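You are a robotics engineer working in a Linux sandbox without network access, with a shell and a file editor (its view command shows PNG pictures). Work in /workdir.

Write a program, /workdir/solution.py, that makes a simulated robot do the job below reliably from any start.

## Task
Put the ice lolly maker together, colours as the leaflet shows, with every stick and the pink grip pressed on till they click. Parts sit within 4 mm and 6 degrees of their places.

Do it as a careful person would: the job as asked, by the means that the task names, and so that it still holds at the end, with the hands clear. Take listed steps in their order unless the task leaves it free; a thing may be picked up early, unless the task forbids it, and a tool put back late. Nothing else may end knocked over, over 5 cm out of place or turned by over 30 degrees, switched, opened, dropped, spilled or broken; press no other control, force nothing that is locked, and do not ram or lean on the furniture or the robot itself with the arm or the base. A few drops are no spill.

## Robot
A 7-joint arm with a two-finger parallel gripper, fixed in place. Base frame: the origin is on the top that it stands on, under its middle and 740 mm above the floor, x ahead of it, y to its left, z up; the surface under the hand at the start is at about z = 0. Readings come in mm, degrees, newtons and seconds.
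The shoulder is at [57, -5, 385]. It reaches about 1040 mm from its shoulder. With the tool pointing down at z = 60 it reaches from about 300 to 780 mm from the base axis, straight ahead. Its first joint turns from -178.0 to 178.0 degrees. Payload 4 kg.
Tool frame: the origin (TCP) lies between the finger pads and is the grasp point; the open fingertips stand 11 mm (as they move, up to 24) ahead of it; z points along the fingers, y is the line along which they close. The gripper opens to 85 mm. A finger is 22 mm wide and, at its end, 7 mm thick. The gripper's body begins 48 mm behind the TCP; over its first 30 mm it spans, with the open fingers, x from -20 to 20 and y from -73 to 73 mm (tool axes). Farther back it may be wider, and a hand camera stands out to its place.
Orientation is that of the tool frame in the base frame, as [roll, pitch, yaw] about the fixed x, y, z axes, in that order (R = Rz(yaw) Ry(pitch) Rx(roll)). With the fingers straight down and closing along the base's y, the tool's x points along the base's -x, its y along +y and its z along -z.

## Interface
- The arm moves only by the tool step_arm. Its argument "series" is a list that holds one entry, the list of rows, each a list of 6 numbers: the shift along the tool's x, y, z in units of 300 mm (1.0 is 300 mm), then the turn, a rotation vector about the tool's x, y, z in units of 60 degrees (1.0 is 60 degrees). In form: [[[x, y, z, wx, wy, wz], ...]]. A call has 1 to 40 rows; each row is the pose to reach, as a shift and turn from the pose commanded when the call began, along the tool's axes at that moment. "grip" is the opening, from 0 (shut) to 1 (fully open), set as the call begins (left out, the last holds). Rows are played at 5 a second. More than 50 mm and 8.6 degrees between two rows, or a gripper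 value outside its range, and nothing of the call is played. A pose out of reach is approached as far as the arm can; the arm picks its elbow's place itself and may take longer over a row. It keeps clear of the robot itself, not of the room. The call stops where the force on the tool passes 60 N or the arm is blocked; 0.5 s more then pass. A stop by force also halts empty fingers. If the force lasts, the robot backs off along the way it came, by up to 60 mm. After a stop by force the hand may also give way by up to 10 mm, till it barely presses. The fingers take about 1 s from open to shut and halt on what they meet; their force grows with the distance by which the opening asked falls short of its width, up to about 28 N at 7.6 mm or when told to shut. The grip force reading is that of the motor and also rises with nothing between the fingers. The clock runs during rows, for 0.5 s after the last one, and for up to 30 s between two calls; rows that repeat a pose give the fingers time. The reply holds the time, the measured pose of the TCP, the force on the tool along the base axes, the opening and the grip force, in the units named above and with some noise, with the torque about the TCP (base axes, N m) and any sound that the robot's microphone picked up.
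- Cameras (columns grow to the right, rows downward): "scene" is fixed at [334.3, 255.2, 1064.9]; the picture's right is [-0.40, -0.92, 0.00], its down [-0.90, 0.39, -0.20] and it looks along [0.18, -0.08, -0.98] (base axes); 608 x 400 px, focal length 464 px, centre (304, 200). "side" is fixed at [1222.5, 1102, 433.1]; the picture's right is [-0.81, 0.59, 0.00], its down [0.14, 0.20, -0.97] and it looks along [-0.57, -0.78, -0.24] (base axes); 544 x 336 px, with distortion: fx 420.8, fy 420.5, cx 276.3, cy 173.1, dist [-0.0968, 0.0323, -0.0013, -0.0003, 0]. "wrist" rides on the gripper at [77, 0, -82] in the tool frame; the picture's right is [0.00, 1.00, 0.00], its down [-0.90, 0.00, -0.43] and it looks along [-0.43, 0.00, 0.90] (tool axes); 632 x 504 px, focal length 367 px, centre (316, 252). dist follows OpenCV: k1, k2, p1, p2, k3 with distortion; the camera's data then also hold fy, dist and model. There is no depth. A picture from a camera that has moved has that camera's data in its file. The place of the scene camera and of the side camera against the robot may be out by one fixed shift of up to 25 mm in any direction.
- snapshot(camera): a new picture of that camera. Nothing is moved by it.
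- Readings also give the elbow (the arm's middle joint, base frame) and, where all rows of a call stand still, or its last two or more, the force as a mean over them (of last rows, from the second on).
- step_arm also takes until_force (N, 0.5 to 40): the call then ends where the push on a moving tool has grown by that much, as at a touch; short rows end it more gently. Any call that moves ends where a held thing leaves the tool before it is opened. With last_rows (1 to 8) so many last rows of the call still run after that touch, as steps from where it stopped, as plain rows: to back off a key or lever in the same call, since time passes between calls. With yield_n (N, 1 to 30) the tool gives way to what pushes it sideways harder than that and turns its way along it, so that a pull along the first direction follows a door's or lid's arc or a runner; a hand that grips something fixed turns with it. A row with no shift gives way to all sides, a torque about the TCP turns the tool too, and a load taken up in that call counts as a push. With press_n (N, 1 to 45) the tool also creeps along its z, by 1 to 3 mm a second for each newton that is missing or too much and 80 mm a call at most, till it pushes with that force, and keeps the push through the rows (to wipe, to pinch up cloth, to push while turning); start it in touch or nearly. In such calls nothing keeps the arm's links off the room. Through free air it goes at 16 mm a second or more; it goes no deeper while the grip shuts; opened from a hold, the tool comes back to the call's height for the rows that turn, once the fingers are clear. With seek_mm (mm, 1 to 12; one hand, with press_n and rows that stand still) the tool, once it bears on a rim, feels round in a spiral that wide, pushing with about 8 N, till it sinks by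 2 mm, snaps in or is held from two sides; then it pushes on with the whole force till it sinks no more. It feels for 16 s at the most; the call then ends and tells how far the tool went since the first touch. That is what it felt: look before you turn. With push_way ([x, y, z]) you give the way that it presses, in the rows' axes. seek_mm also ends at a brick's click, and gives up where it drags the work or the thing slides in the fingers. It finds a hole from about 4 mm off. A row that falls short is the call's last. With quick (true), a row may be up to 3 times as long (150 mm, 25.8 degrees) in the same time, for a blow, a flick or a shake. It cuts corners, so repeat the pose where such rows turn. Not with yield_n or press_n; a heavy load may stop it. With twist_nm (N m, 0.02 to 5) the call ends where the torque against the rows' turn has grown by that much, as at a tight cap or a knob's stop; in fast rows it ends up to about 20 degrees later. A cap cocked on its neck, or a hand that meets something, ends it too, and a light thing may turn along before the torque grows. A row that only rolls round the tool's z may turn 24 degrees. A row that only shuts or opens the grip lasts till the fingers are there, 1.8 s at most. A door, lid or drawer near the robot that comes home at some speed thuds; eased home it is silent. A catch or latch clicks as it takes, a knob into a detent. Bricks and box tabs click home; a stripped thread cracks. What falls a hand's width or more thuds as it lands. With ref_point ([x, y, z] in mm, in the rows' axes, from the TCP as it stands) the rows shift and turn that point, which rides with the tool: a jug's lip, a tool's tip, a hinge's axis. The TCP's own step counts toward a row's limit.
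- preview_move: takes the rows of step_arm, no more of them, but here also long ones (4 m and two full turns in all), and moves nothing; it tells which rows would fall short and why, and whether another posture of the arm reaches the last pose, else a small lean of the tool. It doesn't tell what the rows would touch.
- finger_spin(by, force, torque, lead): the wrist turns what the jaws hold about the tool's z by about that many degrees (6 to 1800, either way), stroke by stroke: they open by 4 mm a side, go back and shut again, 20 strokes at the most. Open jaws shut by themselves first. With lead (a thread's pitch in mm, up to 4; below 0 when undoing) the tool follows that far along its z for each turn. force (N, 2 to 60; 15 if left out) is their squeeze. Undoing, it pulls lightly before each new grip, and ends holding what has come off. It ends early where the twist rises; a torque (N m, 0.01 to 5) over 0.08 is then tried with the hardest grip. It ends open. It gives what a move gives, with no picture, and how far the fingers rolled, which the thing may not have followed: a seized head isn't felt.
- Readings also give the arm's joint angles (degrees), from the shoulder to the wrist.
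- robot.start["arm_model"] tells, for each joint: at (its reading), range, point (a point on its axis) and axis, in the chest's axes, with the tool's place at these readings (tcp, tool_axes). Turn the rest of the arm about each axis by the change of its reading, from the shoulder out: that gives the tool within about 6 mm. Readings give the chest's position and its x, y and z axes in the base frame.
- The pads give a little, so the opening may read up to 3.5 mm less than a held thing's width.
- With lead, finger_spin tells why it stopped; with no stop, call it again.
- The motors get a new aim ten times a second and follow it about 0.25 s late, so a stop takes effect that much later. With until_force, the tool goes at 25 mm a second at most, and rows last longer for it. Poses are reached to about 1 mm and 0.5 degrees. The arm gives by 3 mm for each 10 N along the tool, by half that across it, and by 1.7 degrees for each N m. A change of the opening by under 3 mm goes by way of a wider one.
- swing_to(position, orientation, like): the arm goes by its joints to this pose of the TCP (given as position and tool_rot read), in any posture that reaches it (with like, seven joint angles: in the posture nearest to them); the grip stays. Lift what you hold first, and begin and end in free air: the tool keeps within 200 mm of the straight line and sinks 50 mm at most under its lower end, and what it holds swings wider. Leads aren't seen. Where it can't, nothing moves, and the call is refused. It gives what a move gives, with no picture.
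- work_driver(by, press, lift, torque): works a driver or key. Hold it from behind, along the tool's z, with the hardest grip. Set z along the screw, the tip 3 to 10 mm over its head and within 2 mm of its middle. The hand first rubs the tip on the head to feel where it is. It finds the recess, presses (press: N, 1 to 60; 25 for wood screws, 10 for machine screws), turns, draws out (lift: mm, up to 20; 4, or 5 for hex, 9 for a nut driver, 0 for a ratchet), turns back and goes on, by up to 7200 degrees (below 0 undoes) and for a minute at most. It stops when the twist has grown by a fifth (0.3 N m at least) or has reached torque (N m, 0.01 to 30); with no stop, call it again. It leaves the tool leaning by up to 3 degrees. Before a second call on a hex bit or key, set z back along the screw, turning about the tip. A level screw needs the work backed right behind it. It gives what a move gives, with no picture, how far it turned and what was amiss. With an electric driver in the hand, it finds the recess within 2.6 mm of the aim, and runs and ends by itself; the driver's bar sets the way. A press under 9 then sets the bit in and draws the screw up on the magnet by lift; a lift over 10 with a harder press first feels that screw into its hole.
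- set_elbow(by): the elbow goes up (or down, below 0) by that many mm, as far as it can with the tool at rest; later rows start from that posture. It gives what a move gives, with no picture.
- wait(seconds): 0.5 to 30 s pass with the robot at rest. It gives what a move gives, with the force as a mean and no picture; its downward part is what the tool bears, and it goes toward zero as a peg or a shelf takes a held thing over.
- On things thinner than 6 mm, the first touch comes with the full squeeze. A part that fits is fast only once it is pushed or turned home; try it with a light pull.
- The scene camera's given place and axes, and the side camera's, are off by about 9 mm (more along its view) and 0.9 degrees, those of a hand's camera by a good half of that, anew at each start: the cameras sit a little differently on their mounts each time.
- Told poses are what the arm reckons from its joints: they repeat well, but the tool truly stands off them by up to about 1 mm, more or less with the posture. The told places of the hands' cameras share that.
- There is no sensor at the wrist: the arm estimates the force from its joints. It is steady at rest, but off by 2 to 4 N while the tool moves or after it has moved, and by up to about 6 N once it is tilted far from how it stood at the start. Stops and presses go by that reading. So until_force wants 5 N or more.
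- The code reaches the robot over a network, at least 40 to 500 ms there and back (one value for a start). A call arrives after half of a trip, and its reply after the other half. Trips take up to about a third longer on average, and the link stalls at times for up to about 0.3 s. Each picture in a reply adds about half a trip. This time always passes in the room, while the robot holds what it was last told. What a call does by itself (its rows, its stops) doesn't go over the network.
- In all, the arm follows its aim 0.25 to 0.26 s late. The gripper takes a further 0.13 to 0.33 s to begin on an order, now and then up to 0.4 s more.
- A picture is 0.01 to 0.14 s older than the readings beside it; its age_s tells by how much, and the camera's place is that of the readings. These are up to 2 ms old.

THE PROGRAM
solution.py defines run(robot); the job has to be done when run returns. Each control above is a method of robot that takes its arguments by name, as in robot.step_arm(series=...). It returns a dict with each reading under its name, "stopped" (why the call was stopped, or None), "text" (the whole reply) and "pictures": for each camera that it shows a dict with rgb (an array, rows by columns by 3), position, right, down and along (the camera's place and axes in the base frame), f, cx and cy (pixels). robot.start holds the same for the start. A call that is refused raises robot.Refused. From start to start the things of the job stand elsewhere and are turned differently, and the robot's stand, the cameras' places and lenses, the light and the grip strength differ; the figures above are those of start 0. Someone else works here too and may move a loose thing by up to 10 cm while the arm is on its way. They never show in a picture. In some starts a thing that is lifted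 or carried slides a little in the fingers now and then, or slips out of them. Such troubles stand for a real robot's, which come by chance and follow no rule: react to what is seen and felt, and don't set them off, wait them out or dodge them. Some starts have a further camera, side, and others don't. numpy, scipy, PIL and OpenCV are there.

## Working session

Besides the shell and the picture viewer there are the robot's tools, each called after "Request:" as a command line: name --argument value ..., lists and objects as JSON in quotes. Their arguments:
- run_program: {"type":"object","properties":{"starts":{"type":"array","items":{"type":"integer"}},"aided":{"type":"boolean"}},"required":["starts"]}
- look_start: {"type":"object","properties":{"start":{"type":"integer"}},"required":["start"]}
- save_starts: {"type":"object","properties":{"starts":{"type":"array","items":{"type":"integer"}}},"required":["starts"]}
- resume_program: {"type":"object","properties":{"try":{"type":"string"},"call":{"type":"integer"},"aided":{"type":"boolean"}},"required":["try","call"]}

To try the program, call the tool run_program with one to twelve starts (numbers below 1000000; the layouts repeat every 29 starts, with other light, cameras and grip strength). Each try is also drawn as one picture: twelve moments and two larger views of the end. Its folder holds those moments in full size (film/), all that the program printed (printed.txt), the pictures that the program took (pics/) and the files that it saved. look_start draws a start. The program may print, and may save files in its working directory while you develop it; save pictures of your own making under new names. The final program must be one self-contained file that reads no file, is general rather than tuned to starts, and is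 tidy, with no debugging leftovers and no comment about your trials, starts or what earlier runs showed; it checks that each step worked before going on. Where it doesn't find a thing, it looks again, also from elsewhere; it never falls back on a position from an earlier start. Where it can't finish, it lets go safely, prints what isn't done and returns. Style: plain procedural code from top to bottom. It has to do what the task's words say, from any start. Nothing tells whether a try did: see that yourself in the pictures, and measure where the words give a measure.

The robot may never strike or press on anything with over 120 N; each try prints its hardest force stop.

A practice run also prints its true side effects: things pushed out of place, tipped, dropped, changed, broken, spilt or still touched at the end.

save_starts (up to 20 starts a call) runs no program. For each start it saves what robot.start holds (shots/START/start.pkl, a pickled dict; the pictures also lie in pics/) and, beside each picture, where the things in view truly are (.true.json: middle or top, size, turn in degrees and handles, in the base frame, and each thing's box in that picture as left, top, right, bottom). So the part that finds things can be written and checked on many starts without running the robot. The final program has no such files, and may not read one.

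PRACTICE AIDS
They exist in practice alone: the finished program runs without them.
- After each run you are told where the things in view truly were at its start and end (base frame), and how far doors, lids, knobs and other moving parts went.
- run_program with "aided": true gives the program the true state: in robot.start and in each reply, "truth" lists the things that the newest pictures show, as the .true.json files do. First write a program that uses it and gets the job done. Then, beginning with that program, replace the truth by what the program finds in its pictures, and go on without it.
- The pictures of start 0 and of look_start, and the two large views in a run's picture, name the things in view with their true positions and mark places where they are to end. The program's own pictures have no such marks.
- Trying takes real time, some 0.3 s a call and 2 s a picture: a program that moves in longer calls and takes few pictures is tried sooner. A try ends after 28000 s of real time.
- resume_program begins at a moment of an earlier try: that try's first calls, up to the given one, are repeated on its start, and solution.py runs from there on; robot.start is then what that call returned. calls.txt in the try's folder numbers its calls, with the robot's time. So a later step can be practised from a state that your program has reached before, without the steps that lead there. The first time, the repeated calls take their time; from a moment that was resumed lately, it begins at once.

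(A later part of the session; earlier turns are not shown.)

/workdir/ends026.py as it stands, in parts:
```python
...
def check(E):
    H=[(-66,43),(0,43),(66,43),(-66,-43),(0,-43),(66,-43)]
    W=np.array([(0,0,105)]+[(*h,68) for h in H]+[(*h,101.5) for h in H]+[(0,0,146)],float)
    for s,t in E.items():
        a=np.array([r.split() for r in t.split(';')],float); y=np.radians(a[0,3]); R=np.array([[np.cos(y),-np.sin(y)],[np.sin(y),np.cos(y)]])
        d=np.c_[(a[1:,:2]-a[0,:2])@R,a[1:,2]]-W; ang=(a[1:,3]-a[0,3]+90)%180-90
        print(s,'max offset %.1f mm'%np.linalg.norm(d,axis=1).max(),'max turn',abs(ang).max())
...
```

View /workdir/runs/027_start316/film.png

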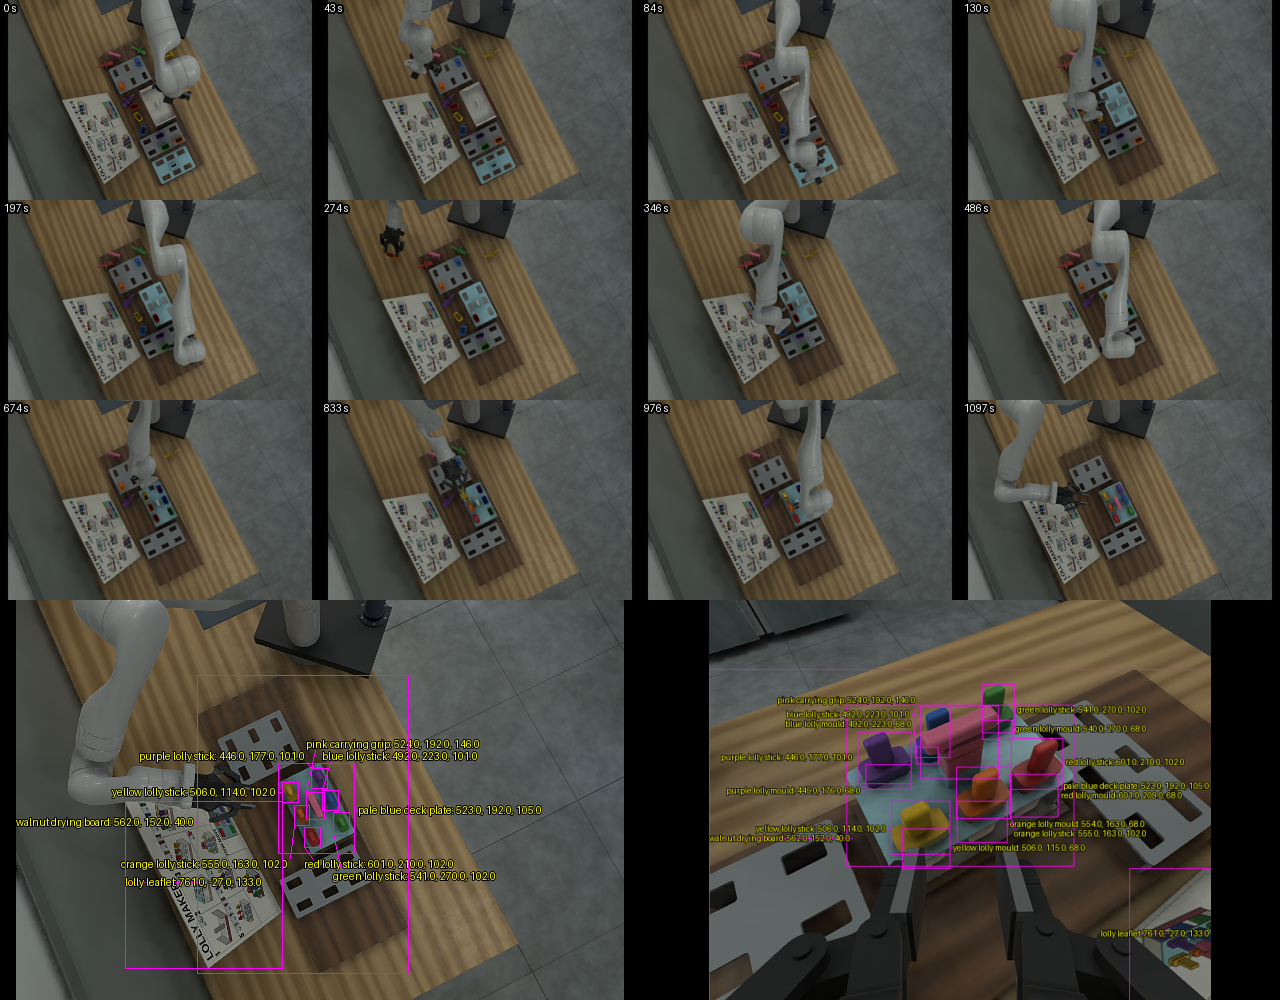

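Request:
run_program --starts '[321,322,323,324,325,326,327,328]'

```text
start 321: the program ran to its end; ended at 890 s after 391 calls; force stops 0; side effects: none; picture: runs/028_start321/film.png
truly, at the start (base frame, mm): pale blue deck plate middle [779.0, 348.0, 33.0], turned -45.0 degrees; red lolly mould middle [590.0, 279.0, 60.0], turned -45.0 degrees; orange lolly mould middle [636.0, 325.0, 60.0], turned -45.0 degrees; yellow lolly mould middle [704.0, 166.0, 60.0], turned -45.0 degrees; green lolly mould middle [611.0, 35.0, 60.0], turned -146.0 degrees; blue lolly mould middle [644.0, 124.0, 60.0], turned 85.0 degrees; purple lolly mould middle [647.0, 223.0, 60.0], turned -45.0 degrees; red lolly stick middle [578.0, 87.0, 36.0], turned 21.0 degrees; orange lolly stick middle [460.0, -64.0, 74.0], turned -135.0 degrees; yellow lolly stick middle [361.0, 35.0, 74.0], turned -135.0 degrees; green lolly stick middle [313.0, -154.0, 36.0], turned 139.0 degrees; blue lolly stick middle [222.0, -107.0, 36.0], turned -15.0 degrees; purple lolly stick middle [362.0, -180.0, 36.0], turned -179.0 degrees; pink carrying grip middle [267.0, 10.0, 48.0], turned -142.0 degrees; white lolly stand middle [488.0, 155.0, 82.0], turned -135.0 degrees
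truly, at the end (base frame, mm): pale blue deck plate middle [488.0, 155.0, 105.0], turned -135.0 degrees; red lolly mould middle [564.0, 172.0, 68.0], turned 45.0 degrees; orange lolly mould middle [518.0, 125.0, 68.0], turned -135.0 degrees; yellow lolly mould middle [472.0, 78.0, 68.0], turned 45.0 degrees; green lolly mould middle [503.0, 232.0, 68.0], turned 45.0 degrees; blue lolly mould middle [457.0, 185.0, 68.0], turned 46.0 degrees; purple lolly mould middle [410.0, 138.0, 68.0], turned 45.0 degrees; red lolly stick middle [564.0, 172.0, 102.0], turned 46.0 degrees; orange lolly stick middle [518.0, 126.0, 102.0], turned -135.0 degrees; yellow lolly stick middle [472.0, 79.0, 102.0], turned 45.0 degrees; green lolly stick middle [503.0, 232.0, 101.0], turned 45.0 degrees; blue lolly stick middle [457.0, 185.0, 101.0], turned 45.0 degrees; purple lolly stick middle [409.0, 138.0, 101.0], turned 46.0 degrees; pink carrying grip middle [488.0, 155.0, 146.0], turned 45.0 degrees; white lolly stand middle [488.0, 155.0, 82.0], turned -135.0 degrees; walnut drying board middle [527.0, 117.0, 40.0], turned -135.0 degrees
purple stick: the purple stick isn't where it was
The lolly maker is put together.

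start 322: the program ran to its end; ended at 975 s after 465 calls; force stops 0; side effects: none; picture: runs/028_start322/film.png
truly, at the start (base frame, mm): pale blue deck plate middle [779.0, 419.0, 33.0], turned -45.0 degrees; red lolly mould middle [531.0, 46.0, 60.0], turned 157.0 degrees; orange lolly mould middle [636.0, 396.0, 60.0], turned -45.0 degrees; yellow lolly mould middle [564.0, 402.0, 60.0], turned 37.0 degrees; green lolly mould middle [693.0, 339.0, 60.0], turned -45.0 degrees; blue lolly mould middle [750.0, 283.0, 60.0], turned -45.0 degrees; purple lolly mould middle [664.0, 196.0, 60.0], turned -167.0 degrees; red lolly stick middle [217.0, 16.0, 36.0], turned 70.0 degrees; orange lolly stick middle [302.0, -171.0, 38.0], turned -46.0 degrees; yellow lolly stick middle [568.0, 113.0, 36.0], turned -83.0 degrees; green lolly stick middle [303.0, 130.0, 36.0], turned 136.0 degrees; blue lolly stick middle [276.0, -40.0, 36.0], turned 115.0 degrees; purple lolly stick middle [410.0, 57.0, 74.0], turned -135.0 degrees; pink carrying grip middle [333.0, -89.0, 48.0], turned 52.0 degrees; lolly leaflet middle [770.0, -3.0, 133.0], turned -137.0 degrees; walnut drying board middle [527.0, 187.0, 40.0], turned -135.0 degrees
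truly, at the end (base frame, mm): pale blue deck plate middle [487.0, 225.0, 105.0], turned -135.0 degrees; red lolly mould middle [565.0, 241.0, 68.0], turned -135.0 degrees; orange lolly mould middle [518.0, 195.0, 68.0], turned 45.0 degrees; yellow lolly mould middle [471.0, 147.0, 68.0], turned 45.0 degrees; green lolly mould middle [504.0, 302.0, 68.0], turned 47.0 degrees; blue lolly mould middle [457.0, 256.0, 68.0], turned 46.0 degrees; purple lolly mould middle [410.0, 208.0, 68.0], turned -135.0 degrees; red lolly stick middle [565.0, 242.0, 102.0], turned 45.0 degrees; orange lolly stick middle [518.0, 195.0, 102.0], turned 45.0 degrees; yellow lolly stick middle [470.0, 147.0, 102.0], turned 45.0 degrees; green lolly stick middle [504.0, 302.0, 102.0], turned -132.0 degrees; blue lolly stick middle [457.0, 256.0, 101.0], turned 45.0 degrees; purple lolly stick middle [410.0, 208.0, 101.0], turned 45.0 degrees; pink carrying grip middle [487.0, 226.0, 146.0], turned -135.0 degrees; white lolly stand middle [487.0, 226.0, 82.0], turned -135.0 degrees; walnut drying board middle [527.0, 187.0, 40.0], turned -135.0 degrees
green stick: the hand stopped as it rose
green stick: the green stick has slipped out of the fingers
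The lolly maker is put together.

start 323: the program ran to its end; ended at 933 s after 437 calls; force stops 0; side effects: none; picture: runs/028_start323/film.png
truly, at the start (base frame, mm): pale blue deck plate middle [779.0, 348.0, 33.0], turned -45.0 degrees; red lolly mould middle [590.0, 279.0, 60.0], turned -45.0 degrees; orange lolly mould middle [636.0, 325.0, 60.0], turned -45.0 degrees; yellow lolly mould middle [704.0, 166.0, 60.0], turned -45.0 degrees; green lolly mould middle [639.0, 136.0, 60.0], turned 116.0 degrees; blue lolly mould middle [750.0, 212.0, 60.0], turned -45.0 degrees; purple lolly mould middle [647.0, 223.0, 60.0], turned -45.0 degrees; red lolly stick middle [202.0, -57.0, 36.0], turned -25.0 degrees; orange lolly stick middle [523.0, -26.0, 36.0], turned 118.0 degrees; yellow lolly stick middle [365.0, -233.0, 38.0], turned 43.0 degrees; green lolly stick middle [544.0, 51.0, 36.0], turned 104.0 degrees; blue lolly stick middle [296.0, -187.0, 36.0], turned -19.0 degrees; purple lolly stick middle [619.0, 76.0, 36.0], turned -160.0 degrees; pink carrying grip middle [322.0, 73.0, 48.0], turned 21.0 degrees; lolly leaflet middle [731.0, -80.0, 133.0], turned -139.0 degrees; walnut drying board middle [527.0, 117.0, 40.0], turned -135.0 degrees
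truly, at the end (base frame, mm): pale blue deck plate middle [489.0, 154.0, 105.0], turned -135.0 degrees; red lolly mould middle [567.0, 171.0, 68.0], turned 45.0 degrees; orange lolly mould middle [519.0, 123.0, 68.0], turned -135.0 degrees; yellow lolly mould middle [473.0, 77.0, 68.0], turned 45.0 degrees; green lolly mould middle [506.0, 231.0, 68.0], turned 45.0 degrees; blue lolly mould middle [458.0, 184.0, 68.0], turned -135.0 degrees; purple lolly mould middle [413.0, 138.0, 68.0], turned 45.0 degrees; red lolly stick middle [567.0, 170.0, 102.0], turned -135.0 degrees; orange lolly stick middle [520.0, 123.0, 102.0], turned -135.0 degrees; yellow lolly stick middle [473.0, 76.0, 102.0], turned -135.0 degrees; green lolly stick middle [506.0, 231.0, 101.0], turned 45.0 degrees; blue lolly stick middle [459.0, 185.0, 102.0], turned 46.0 degrees; purple lolly stick middle [413.0, 138.0, 101.0], turned 45.0 degrees; pink carrying grip middle [489.0, 155.0, 146.0], turned 45.0 degrees; white lolly stand middle [489.0, 155.0, 82.0], turned -135.0 degrees; walnut drying board middle [527.0, 117.0, 40.0], turned -135.0 degrees
The lolly maker is put together.

start 324: the program ran to its end; ended at 1397 s after 546 calls; force stops 0; side effects: none; picture: runs/028_start324/film.png
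truly, at the start (base frame, mm): pale blue deck plate middle [709.0, 277.0, 33.0], turned -45.0 degrees; red lolly mould middle [520.0, 208.0, 60.0], turned -45.0 degrees; orange lolly mould middle [467.0, -23.0, 60.0], turned -58.0 degrees; yellow lolly mould middle [548.0, 313.0, 60.0], turned 35.0 degrees; green lolly mould middle [622.0, 198.0, 60.0], turned -45.0 degrees; blue lolly mould middle [611.0, 35.0, 60.0], turned -61.0 degrees; purple lolly mould middle [535.0, 62.0, 60.0], turned -149.0 degrees; red lolly stick middle [225.0, -278.0, 36.0], turned 147.0 degrees; orange lolly stick middle [389.0, -134.0, 74.0], turned -135.0 degrees; yellow lolly stick middle [230.0, -207.0, 36.0], turned -41.0 degrees; green lolly stick middle [170.0, -131.0, 36.0], turned 122.0 degrees; blue lolly stick middle [230.0, -96.0, 74.0], turned -135.0 degrees; purple lolly stick middle [339.0, -85.0, 74.0], turned -135.0 degrees; pink carrying grip middle [300.0, -257.0, 48.0], turned 125.0 degrees; white lolly stand middle [417.0, 85.0, 82.0], turned -135.0 degrees; walnut drying board middle [456.0, 46.0, 40.0], turned -135.0 degrees
truly, at the end (base frame, mm): pale blue deck plate middle [418.0, 84.0, 105.0], turned 45.0 degrees; red lolly mould middle [495.0, 100.0, 68.0], turned -135.0 degrees; orange lolly mould middle [448.0, 55.0, 68.0], turned 45.0 degrees; yellow lolly mould middle [402.0, 6.0, 68.0], turned -135.0 degrees; green lolly mould middle [434.0, 162.0, 68.0], turned 45.0 degrees; blue lolly mould middle [388.0, 114.0, 68.0], turned 45.0 degrees; purple lolly mould middle [341.0, 68.0, 68.0], turned 45.0 degrees; red lolly stick middle [496.0, 101.0, 102.0], turned 45.0 degrees; orange lolly stick middle [448.0, 55.0, 102.0], turned -135.0 degrees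; yellow lolly stick middle [402.0, 7.0, 102.0], turned -135.0 degrees; green lolly stick middle [434.0, 162.0, 102.0], turned 44.0 degrees; blue lolly stick middle [387.0, 114.0, 102.0], turned -135.0 degrees; purple lolly stick middle [342.0, 68.0, 102.0], turned -135.0 degrees; pink carrying grip middle [417.0, 84.0, 146.0], turned -135.0 degrees; white lolly stand middle [417.0, 84.0, 82.0], turned -135.0 degrees; walnut drying board middle [456.0, 46.0, 40.0], turned -135.0 degrees
blue mould: the arm stopped on its way
blue mould: the blue mould has slipped out of the fingers
blue mould: the purple mould isn't where it was
blue mould: the arm stopped on its way
blue mould: the purple mould has slipped out of the fingers
blue mould: the blue mould isn't where it was
purple mould: the arm stopped on its way
purple mould: the purple mould has slipped out of the fingers
The lolly maker is put together.

start 325: the program ran to its end; ended at 957 s after 459 calls; force stops 0; side effects: none; picture: runs/028_start325/film.png
truly, at the start (base frame, mm): pale blue deck plate middle [779.0, 348.0, 33.0], turned -45.0 degrees; red lolly mould middle [590.0, 279.0, 60.0], turned -45.0 degrees; orange lolly mould middle [636.0, 325.0, 60.0], turned -45.0 degrees; yellow lolly mould middle [704.0, 166.0, 60.0], turned -45.0 degrees; green lolly mould middle [693.0, 269.0, 60.0], turned -45.0 degrees; blue lolly mould middle [750.0, 212.0, 60.0], turned -45.0 degrees; purple lolly mould middle [643.0, 78.0, 60.0], turned -32.0 degrees; red lolly stick middle [267.0, -146.0, 36.0], turned -113.0 degrees; orange lolly stick middle [265.0, 33.0, 36.0], turned -52.0 degrees; yellow lolly stick middle [548.0, 43.0, 36.0], turned 89.0 degrees; green lolly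 stick middle [399.0, -124.0, 74.0], turned -135.0 degrees; blue lolly stick middle [328.0, -210.0, 36.0], turned 147.0 degrees; purple lolly stick middle [410.0, -14.0, 74.0], turned -135.0 degrees; pink carrying grip middle [247.0, -52.0, 48.0], turned -58.0 degrees; white lolly stand middle [488.0, 155.0, 82.0], turned -135.0 degrees; walnut drying board middle [527.0, 117.0, 40.0], turned -135.0 degrees
truly, at the end (base frame, mm): pale blue deck plate middle [489.0, 155.0, 105.0], turned -135.0 degrees; red lolly mould middle [565.0, 171.0, 68.0], turned 45.0 degrees; orange lolly mould middle [519.0, 124.0, 68.0], turned -135.0 degrees; yellow lolly mould middle [474.0, 77.0, 68.0], turned 45.0 degrees; green lolly mould middle [507.0, 232.0, 68.0], turned 45.0 degrees; blue lolly mould middle [459.0, 185.0, 68.0], turned -135.0 degrees; purple lolly mould middle [412.0, 137.0, 68.0], turned 45.0 degrees; red lolly stick middle [565.0, 171.0, 102.0], turned -135.0 degrees; orange lolly stick middle [519.0, 124.0, 102.0], turned -135.0 degrees; yellow lolly stick middle [473.0, 77.0, 102.0], turned 45.0 degrees; green lolly stick middle [507.0, 232.0, 101.0], turned 45.0 degrees; blue lolly stick middle [459.0, 186.0, 101.0], turned 45.0 degrees; purple lolly stick middle [412.0, 137.0, 101.0], turned 45.0 degrees; pink carrying grip middle [489.0, 156.0, 146.0], turned 45.0 degrees; white lolly stand middle [489.0, 156.0, 82.0], turned -135.0 degrees; walnut drying board middle [527.0, 117.0, 40.0], turned -135.0 degrees
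The lolly maker is put together.

start 326: the program ran to its end; ended at 870 s after 389 calls; force stops 0; side effects: none; picture: runs/028_start326/film.png
truly, at the start (base frame, mm): pale blue deck plate middle [744.0, 312.0, 33.0], turned -45.0 degrees; red lolly mould middle [650.0, 70.0, 60.0], turned 81.0 degrees; orange lolly mould middle [523.0, 286.0, 60.0], turned 28.0 degrees; yellow lolly mould middle [668.0, 131.0, 60.0], turned -45.0 degrees; green lolly mould middle [658.0, 233.0, 60.0], turned -45.0 degrees; blue lolly mould middle [544.0, 58.0, 60.0], turned 34.0 degrees; purple lolly mould middle [612.0, 187.0, 60.0], turned -45.0 degrees; red lolly stick middle [315.0, -110.0, 74.0], turned -135.0 degrees; orange lolly stick middle [329.0, -222.0, 36.0], turned -120.0 degrees; yellow lolly stick middle [325.0, 0.0, 74.0], turned -135.0 degrees; green lolly stick middle [190.0, -106.0, 36.0], turned -123.0 degrees; blue lolly stick middle [265.0, -60.0, 74.0], turned -135.0 degrees; purple lolly stick middle [518.0, -23.0, 36.0], turned 100.0 degrees; pink carrying grip middle [220.0, -166.0, 48.0], turned 54.0 degrees; lolly leaflet middle [639.0, -161.0, 133.0], turned -135.0 degrees; walnut drying board middle [491.0, 81.0, 40.0], turned -135.0 degrees
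truly, at the end (base frame, mm): pale blue deck plate middle [453.0, 119.0, 105.0], turned -135.0 degrees; red lolly mould middle [531.0, 135.0, 68.0], turned 45.0 degrees; orange lolly mould middle [484.0, 88.0, 68.0], turned 45.0 degrees; yellow lolly mould middle [438.0, 41.0, 68.0], turned -135.0 degrees; green lolly mould middle [469.0, 195.0, 68.0], turned 45.0 degrees; blue lolly mould middle [423.0, 149.0, 68.0], turned -135.0 degrees; purple lolly mould middle [377.0, 102.0, 68.0], turned 45.0 degrees; red lolly stick middle [530.0, 134.0, 102.0], turned -135.0 degrees; orange lolly stick middle [484.0, 88.0, 102.0], turned -135.0 degrees; yellow lolly stick middle [438.0, 41.0, 102.0], turned -135.0 degrees; green lolly stick middle [470.0, 195.0, 102.0], turned -135.0 degrees; blue lolly stick middle [422.0, 148.0, 102.0], turned -135.0 degrees; purple lolly stick middle [377.0, 102.0, 101.0], turned 45.0 degrees; pink carrying grip middle [453.0, 119.0, 146.0], turned -135.0 degrees; white lolly stand middle [453.0, 119.0, 82.0], turned -135.0 degrees; walnut drying board middle [491.0, 81.0, 40.0], turned -135.0 degrees
The lolly maker is put together.

start 327: the program ran to its end; ended at 986 s after 458 calls; force stops 0; side effects: none; picture: runs/028_start327/film.png
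truly, at the start (base frame, mm): pale blue deck plate middle [218.0, 214.0, 33.0], turned 45.0 degrees; red lolly mould middle [286.0, 25.0, 60.0], turned 45.0 degrees; orange lolly mould middle [240.0, 71.0, 60.0], turned 45.0 degrees; yellow lolly mould middle [400.0, 138.0, 60.0], turned 45.0 degrees; green lolly mould middle [297.0, 127.0, 60.0], turned 45.0 degrees; blue lolly mould middle [354.0, 184.0, 60.0], turned 45.0 degrees; purple lolly mould middle [343.0, 81.0, 60.0], turned 45.0 degrees; red lolly stick middle [640.0, -216.0, 74.0], turned -45.0 degrees; orange lolly stick middle [518.0, 58.0, 36.0], turned 48.0 degrees; yellow lolly stick middle [664.0, -322.0, 36.0], turned -9.0 degrees; green lolly stick middle [563.0, -69.0, 34.0], turned -51.0 degrees; blue lolly stick middle [607.0, 34.0, 28.0], turned 118.0 degrees; purple lolly stick middle [421.0, 76.0, 36.0], turned 61.0 degrees; pink carrying grip middle [785.0, -235.0, 48.0], turned 9.0 degrees; lolly leaflet middle [639.0, 182.0, 133.0], turned -53.0 degrees; white lolly stand middle [410.0, -78.0, 82.0], turned -45.0 degrees
truly, at the end (base frame, mm): pale blue deck plate middle [410.0, -79.0, 105.0], turned -46.0 degrees; red lolly mould middle [395.0, -2.0, 68.0], turned -45.0 degrees; orange lolly mould middle [441.0, -48.0, 68.0], turned -46.0 degrees; yellow lolly mould middle [488.0, -96.0, 68.0], turned -46.0 degrees; green lolly mould middle [333.0, -61.0, 68.0], turned -46.0 degrees; blue lolly mould middle [380.0, -110.0, 68.0], turned 134.0 degrees; purple lolly mould middle [426.0, -157.0, 68.0], turned -46.0 degrees; red lolly stick middle [395.0, -2.0, 102.0], turned -44.0 degrees; orange lolly stick middle [442.0, -49.0, 102.0], turned -46.0 degrees; yellow lolly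 stick middle [488.0, -96.0, 102.0], turned -46.0 degrees; green lolly stick middle [333.0, -61.0, 102.0], turned 135.0 degrees; blue lolly stick middle [380.0, -110.0, 102.0], turned -45.0 degrees; purple lolly stick middle [427.0, -157.0, 101.0], turned 135.0 degrees; pink carrying grip middle [410.0, -78.0, 146.0], turned 135.0 degrees; white lolly stand middle [410.0, -78.0, 82.0], turned -45.0 degrees; walnut drying board middle [449.0, -39.0, 40.0], turned -45.0 degrees
green stick: the fingers didn't close on the green stick as they should
The lolly maker is put together.

start 328: the program ran to its end; ended at 1140 s after 516 calls; force stops 0; side effects: none; picture: runs/028_start328/film.png
truly, at the start (base frame, mm): pale blue deck plate middle [779.0, 348.0, 33.0], turned -45.0 degrees; red lolly mould middle [590.0, 279.0, 60.0], turned -45.0 degrees; orange lolly mould middle [636.0, 325.0, 60.0], turned -45.0 degrees; yellow lolly mould middle [686.0, 124.0, 60.0], turned 148.0 degrees; green lolly mould middle [693.0, 269.0, 60.0], turned -45.0 degrees; blue lolly mould middle [750.0, 212.0, 60.0], turned -45.0 degrees; purple lolly mould middle [511.0, 1.0, 60.0], turned 23.0 degrees; red lolly stick middle [230.0, -56.0, 36.0], turned -100.0 degrees; orange lolly stick middle [558.0, 64.0, 36.0], turned -61.0 degrees; yellow lolly stick middle [640.0, 95.0, 36.0], turned -171.0 degrees; green lolly stick middle [330.0, -155.0, 36.0], turned -14.0 degrees; blue lolly stick middle [258.0, -132.0, 36.0], turned 52.0 degrees; purple lolly stick middle [410.0, -14.0, 74.0], turned -135.0 degrees; pink carrying grip middle [303.0, -219.0, 48.0], turned 124.0 degrees; lolly leaflet middle [714.0, -114.0, 133.0], turned -130.0 degrees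; walnut drying board middle [527.0, 117.0, 40.0], turned -135.0 degrees
truly, at the end (base frame, mm): pale blue deck plate middle [487.0, 156.0, 105.0], turned -135.0 degrees; red lolly mould middle [564.0, 173.0, 68.0], turned 45.0 degrees; orange lolly mould middle [517.0, 126.0, 68.0], turned 46.0 degrees; yellow lolly mould middle [470.0, 80.0, 68.0], turned -135.0 degrees; green lolly mould middle [503.0, 233.0, 68.0], turned 45.0 degrees; blue lolly mould middle [455.0, 186.0, 68.0], turned 45.0 degrees; purple lolly mould middle [409.0, 140.0, 68.0], turned 45.0 degrees; red lolly stick middle [564.0, 173.0, 102.0], turned -135.0 degrees; orange lolly stick middle [517.0, 126.0, 102.0], turned 45.0 degrees; yellow lolly stick middle [470.0, 79.0, 102.0], turned 45.0 degrees; green lolly stick middle [503.0, 233.0, 102.0], turned 45.0 degrees; blue lolly stick middle [456.0, 186.0, 101.0], turned 45.0 degrees; purple lolly stick middle [409.0, 140.0, 101.0], turned -135.0 degrees; pink carrying grip middle [487.0, 155.0, 146.0], turned -135.0 degrees; walnut drying board middle [527.0, 117.0, 40.0], turned -135.0 degrees; white lolly stand middle [487.0, 155.0, 82.0], turned -135.0 degrees
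red mould: the red mould has slipped out of the fingers
yellow stick: the arm stopped on its way
yellow stick: the yellow stick has slipped out of the fingers
The lolly maker is put together.
```

```bash
cd /workdir && md5sum solution.py && cat > ends028.py <<'EOF'
from ends026 import check
E={
321:"488 155 82 -135;488 155 105 -135;564 172 68 45;518 125 68 -135;472 78 68 45;503 232 68 45;457 185 68 46;410 138 68 45;564 172 102 46;518 126 102 -135;472 79 102 45;503 232 101 45;457 185 101 45;409 138 101 46;488 155 146 45",
322:"487 226 82 -135;487 225 105 -135;565 241 68 -135;518 195 68 45;471 147 68 45;504 302 68 47;457 256 68 46;410 208 68 -135;565 242 102 45;518 195 102 45;470 147 102 45;504 302 102 -132;457 256 101 45;410 208 101 45;487 226 146 -135",
323:"489 155 82 -135;489 154 105 -135;567 171 68 45;519 123 68 -135;473 77 68 45;506 231 68 45;458 184 68 -135;413 138 68 45;567 170 102 -135;520 123 102 -135;473 76 102 -135;506 231 101 45;459 185 102 46;413 138 101 45;489 155 146 45",
324:"417 84 82 -135;418 84 105 45;495 100 68 -135;448 55 68 45;402 6 68 -135;434 162 68 45;388 114 68 45;341 68 68 45;496 101 102 45;448 55 102 -135;402 7 102 -135;434 162 102 44;387 114 102 -135;342 68 102 -135;417 84 146 -135",
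325:"489 156 82 -135;489 155 105 -135;565 171 68 45;519 124 68 -135;474 77 68 45;507 232 68 45;459 185 68 -135;412 137 68 45;565 171 102 -135;519 124 102 -135;473 77 102 45;507 232 101 45;459 186 101 45;412 137 101 45;489 156 146 45",
326:"453 119 82 -135;453 119 105 -135;531 135 68 45;484 88 68 45;438 41 68 -135;469 195 68 45;423 149 68 -135;377 102 68 45;530 134 102 -135;484 88 102 -135;438 41 102 -135;470 195 102 -135;422 148 102 -135;377 102 101 45;453 119 146 -135",
327:"410 -78 82 -45;410 -79 105 -46;395 -2 68 -45;441 -48 68 -46;488 -96 68 -46;333 -61 68 -46;380 -110 68 134;426 -157 68 -46;395 -2 102 -44;442 -49 102 -46;488 -96 102 -46;333 -61 102 135;380 -110 102 -45;427 -157 101 135;410 -78 146 135",
328:"487 155 82 -135;487 156 105 -135;564 173 68 45;517 126 68 46;470 80 68 -135;503 233 68 45;455 186 68 45;409 140 68 45;564 173 102 -135;517 126 102 45;470 79 102 45;503 233 102 45;456 186 101 45;409 140 101 -135;487 155 146 -135"}
check(E)
EOF
python3 ends028.py
grep -h "slipped" runs/02[678]_*/printed.txt | wc -l; grep -l "slipped" runs/02[678]_*/printed.txt | wc -l; cat runs/02[678]_*/printed.txt | sed -E 's/^[a-z ]+: //; s/(red|orange|yellow|green|blue|purple|pale|pink) (mould|stick|deck|grip)/PART/' | sort | uniq -c; for d in runs/02[678]_*; do cmp -s $d/solution.py solution.py || echo differs $d; done
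```

```text
5c7558f104cd61c1ccd5648ea8b63b6b  solution.py
321 max offset 2.1 mm max turn 1.0
322 max offset 2.1 mm max turn 3.0
323 max offset 2.0 mm max turn 1.0
324 max offset 2.2 mm max turn 1.0
325 max offset 2.8 mm max turn 0.0
326 max offset 1.6 mm max turn 0.0
327 max offset 2.2 mm max turn 1.0
328 max offset 2.2 mm max turn 1.0
12
9
     29 The lolly maker is put together.
     12 the PART has slipped out of the fingers
     11 the PART isn't where it was
      8 the arm stopped on its way
      1 the fingers didn't close on the PART as they should
      1 the fingers met something on their way to the PART
      1 the hand stopped as it rose
```

View /workdir/runs/028_start324/film.png

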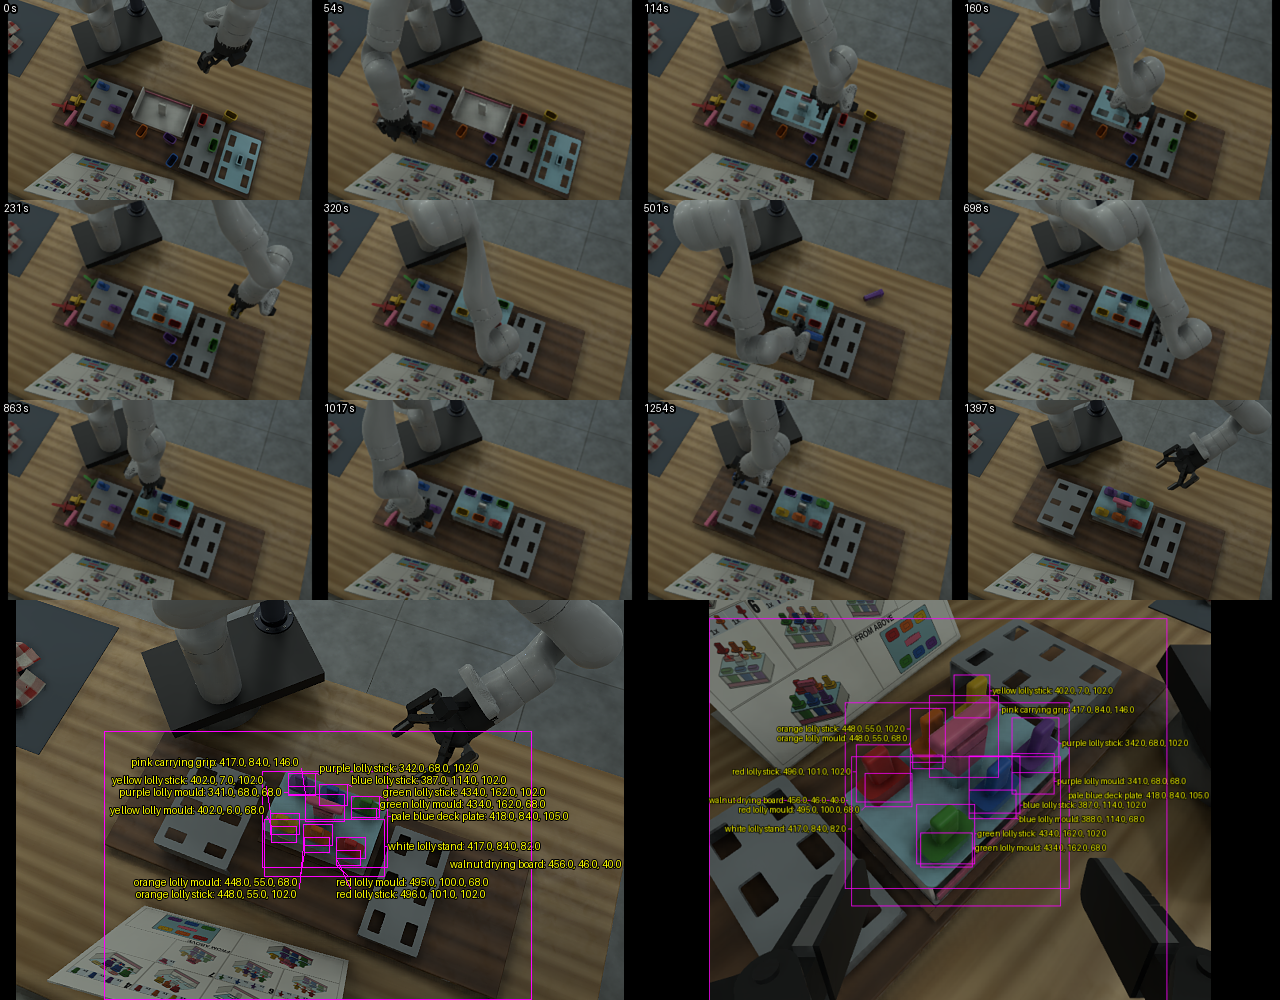

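```bash
cd /workdir && sed -n 1,75p solution.py; grep -n "#" solution.py | grep -v -- "-----" | cut -c1-170; grep -n -i "start [0-9]\|run [0-9]\|trial\|debug\|truth\|open(\|pickle\|imwrite" solution.py
```

```text
"""Puts the ice lolly maker together in the order and the colours of its leaflet.

Lengths are in mm and angles in degrees. Poses are 4 x 4 matrices in the robot's base frame.
"""
from itertools import islice

import cv2
import numpy as np
from scipy.spatial import ConvexHull
from scipy.spatial.transform import Rotation

inv = np.linalg.inv
norm = np.linalg.norm
UP = np.array([0.0, 0.0, 1.0])


# ---------------------------------------------------------------- poses

def frame(position=(0, 0, 0), turn=(0, 0, 0)):
    """The pose (or poses) with this position and rotation vector."""
    position, turn = np.broadcast_arrays(np.asarray(position, float), np.asarray(turn, float))
    pose = np.zeros(position.shape[:-1] + (4, 4))
    turns = Rotation.from_rotvec(turn.reshape(-1, 3).copy(), degrees=True).as_matrix()
    pose[..., :3, :3] = turns.reshape(position.shape + (3,))
    pose[..., :3, 3] = position
    pose[..., 3, 3] = 1
    return pose


def about(axis, angles):
    return frame(turn=np.multiply.outer(np.asarray(angles, float), np.eye(3)["xyz".index(axis)]))


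def twist(pose):
    """The shift and the rotation vector of a pose."""
    return np.r_[pose[:3, 3], Rotation.from_matrix(pose[:3, :3]).as_rotvec(degrees=True)]


def apply(pose, points):
    return np.asarray(points) @ np.swapaxes(pose[..., :3, :3], -1, -2) + pose[..., None, :3, 3]


def spot(pose, point):
    return pose[..., :3, :3] @ np.asarray(point, float) + pose[..., :3, 3]


def shifted(pose, by):
    pose = pose.copy()
    pose[..., :3, 3] += by
    return pose


def unit(vectors):
    return vectors / np.maximum(norm(vectors, axis=-1, keepdims=True), 1e-9)


def tilt(pose):
    return np.degrees(np.arccos(np.clip(pose[..., 2, 2], -1, 1)))


def grid(*axes):
    return np.stack(np.meshgrid(*axes, indexing="ij"), -1).reshape(-1, len(axes)).astype(float)


# ---------------------------------------------------------------- shapes

def rounded(length, width, radius, z, x=0, y=0):
    """An anticlockwise rectangle with round corners."""
    angles = np.radians(np.add.outer([0, 90, 180, 270], [0, 30, 60, 90])).ravel()
    centres = np.repeat([[1, 1], [-1, 1], [-1, -1], [1, -1]], 4, 0) * [length / 2 - radius, width / 2 - radius]
    ring = centres + radius * np.c_[np.cos(angles), np.sin(angles)] + [x, y]
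    return np.c_[ring, np.full(16, z)]


def oval(length, width, z):
125:DECK_HOLES = grid((43, -43), (-66, 0, 66))[:, ::-1]  # the back row first; the stand's pink strip is its front
130:# solids: convex pieces that make the outline; rims: edges of flat tops; creases: edges within the outline;
131:# boxes: what has to be kept clear of; skin: points on the surface; core: a point well inside the outline.
179:# The drying board with its racks and the frame for the stand, and the bench round it, in the board's frame.
184:BENCH = [block((-2000, 2000), (-2000, 2000), (-200, 0)),  # its top
185:         block((-2000, 2000), (420, 900), (0, 2000)),  # the wall
186:         block((-1200, -570), (-100, 900), (0, 2000)),  # the shelves
187:         block((690, 2000), (-400, 420), (0, 90)), block((780, 2000), (-20, 420), (0, 300))]  # the next workplace
193:FROM_ABOVE, FROM_ABOVE_SCALE = LEAFLET_FACE @ frame((102, 46, 0)), 0.52  # the leaflet's picture of the filled deck
195:# The robot's foot plate, riser, first link and pole, in the base frame.
600:    own = [LABEL[colour_of(name)]] + [LABEL["red"]] * (name == GRIP)  # pink looks red in the light from the wood
1379:# The ways to hold a part: the height and the turn of a frame midway between two faces (its y across them), their
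1380:# distance, their half sizes along its x and z, the points aimed at on them, the greatest lean of the hand, and a cost.
1381:# With those that cost less than 1, the part can also be put in its seat.
1315:        trials = poses[:, None] @ frame(nudges[:, :3], nudges[:, 3:])
1316:        poses = trials[np.arange(len(poses)), rate(trials).argmax(1)]
```

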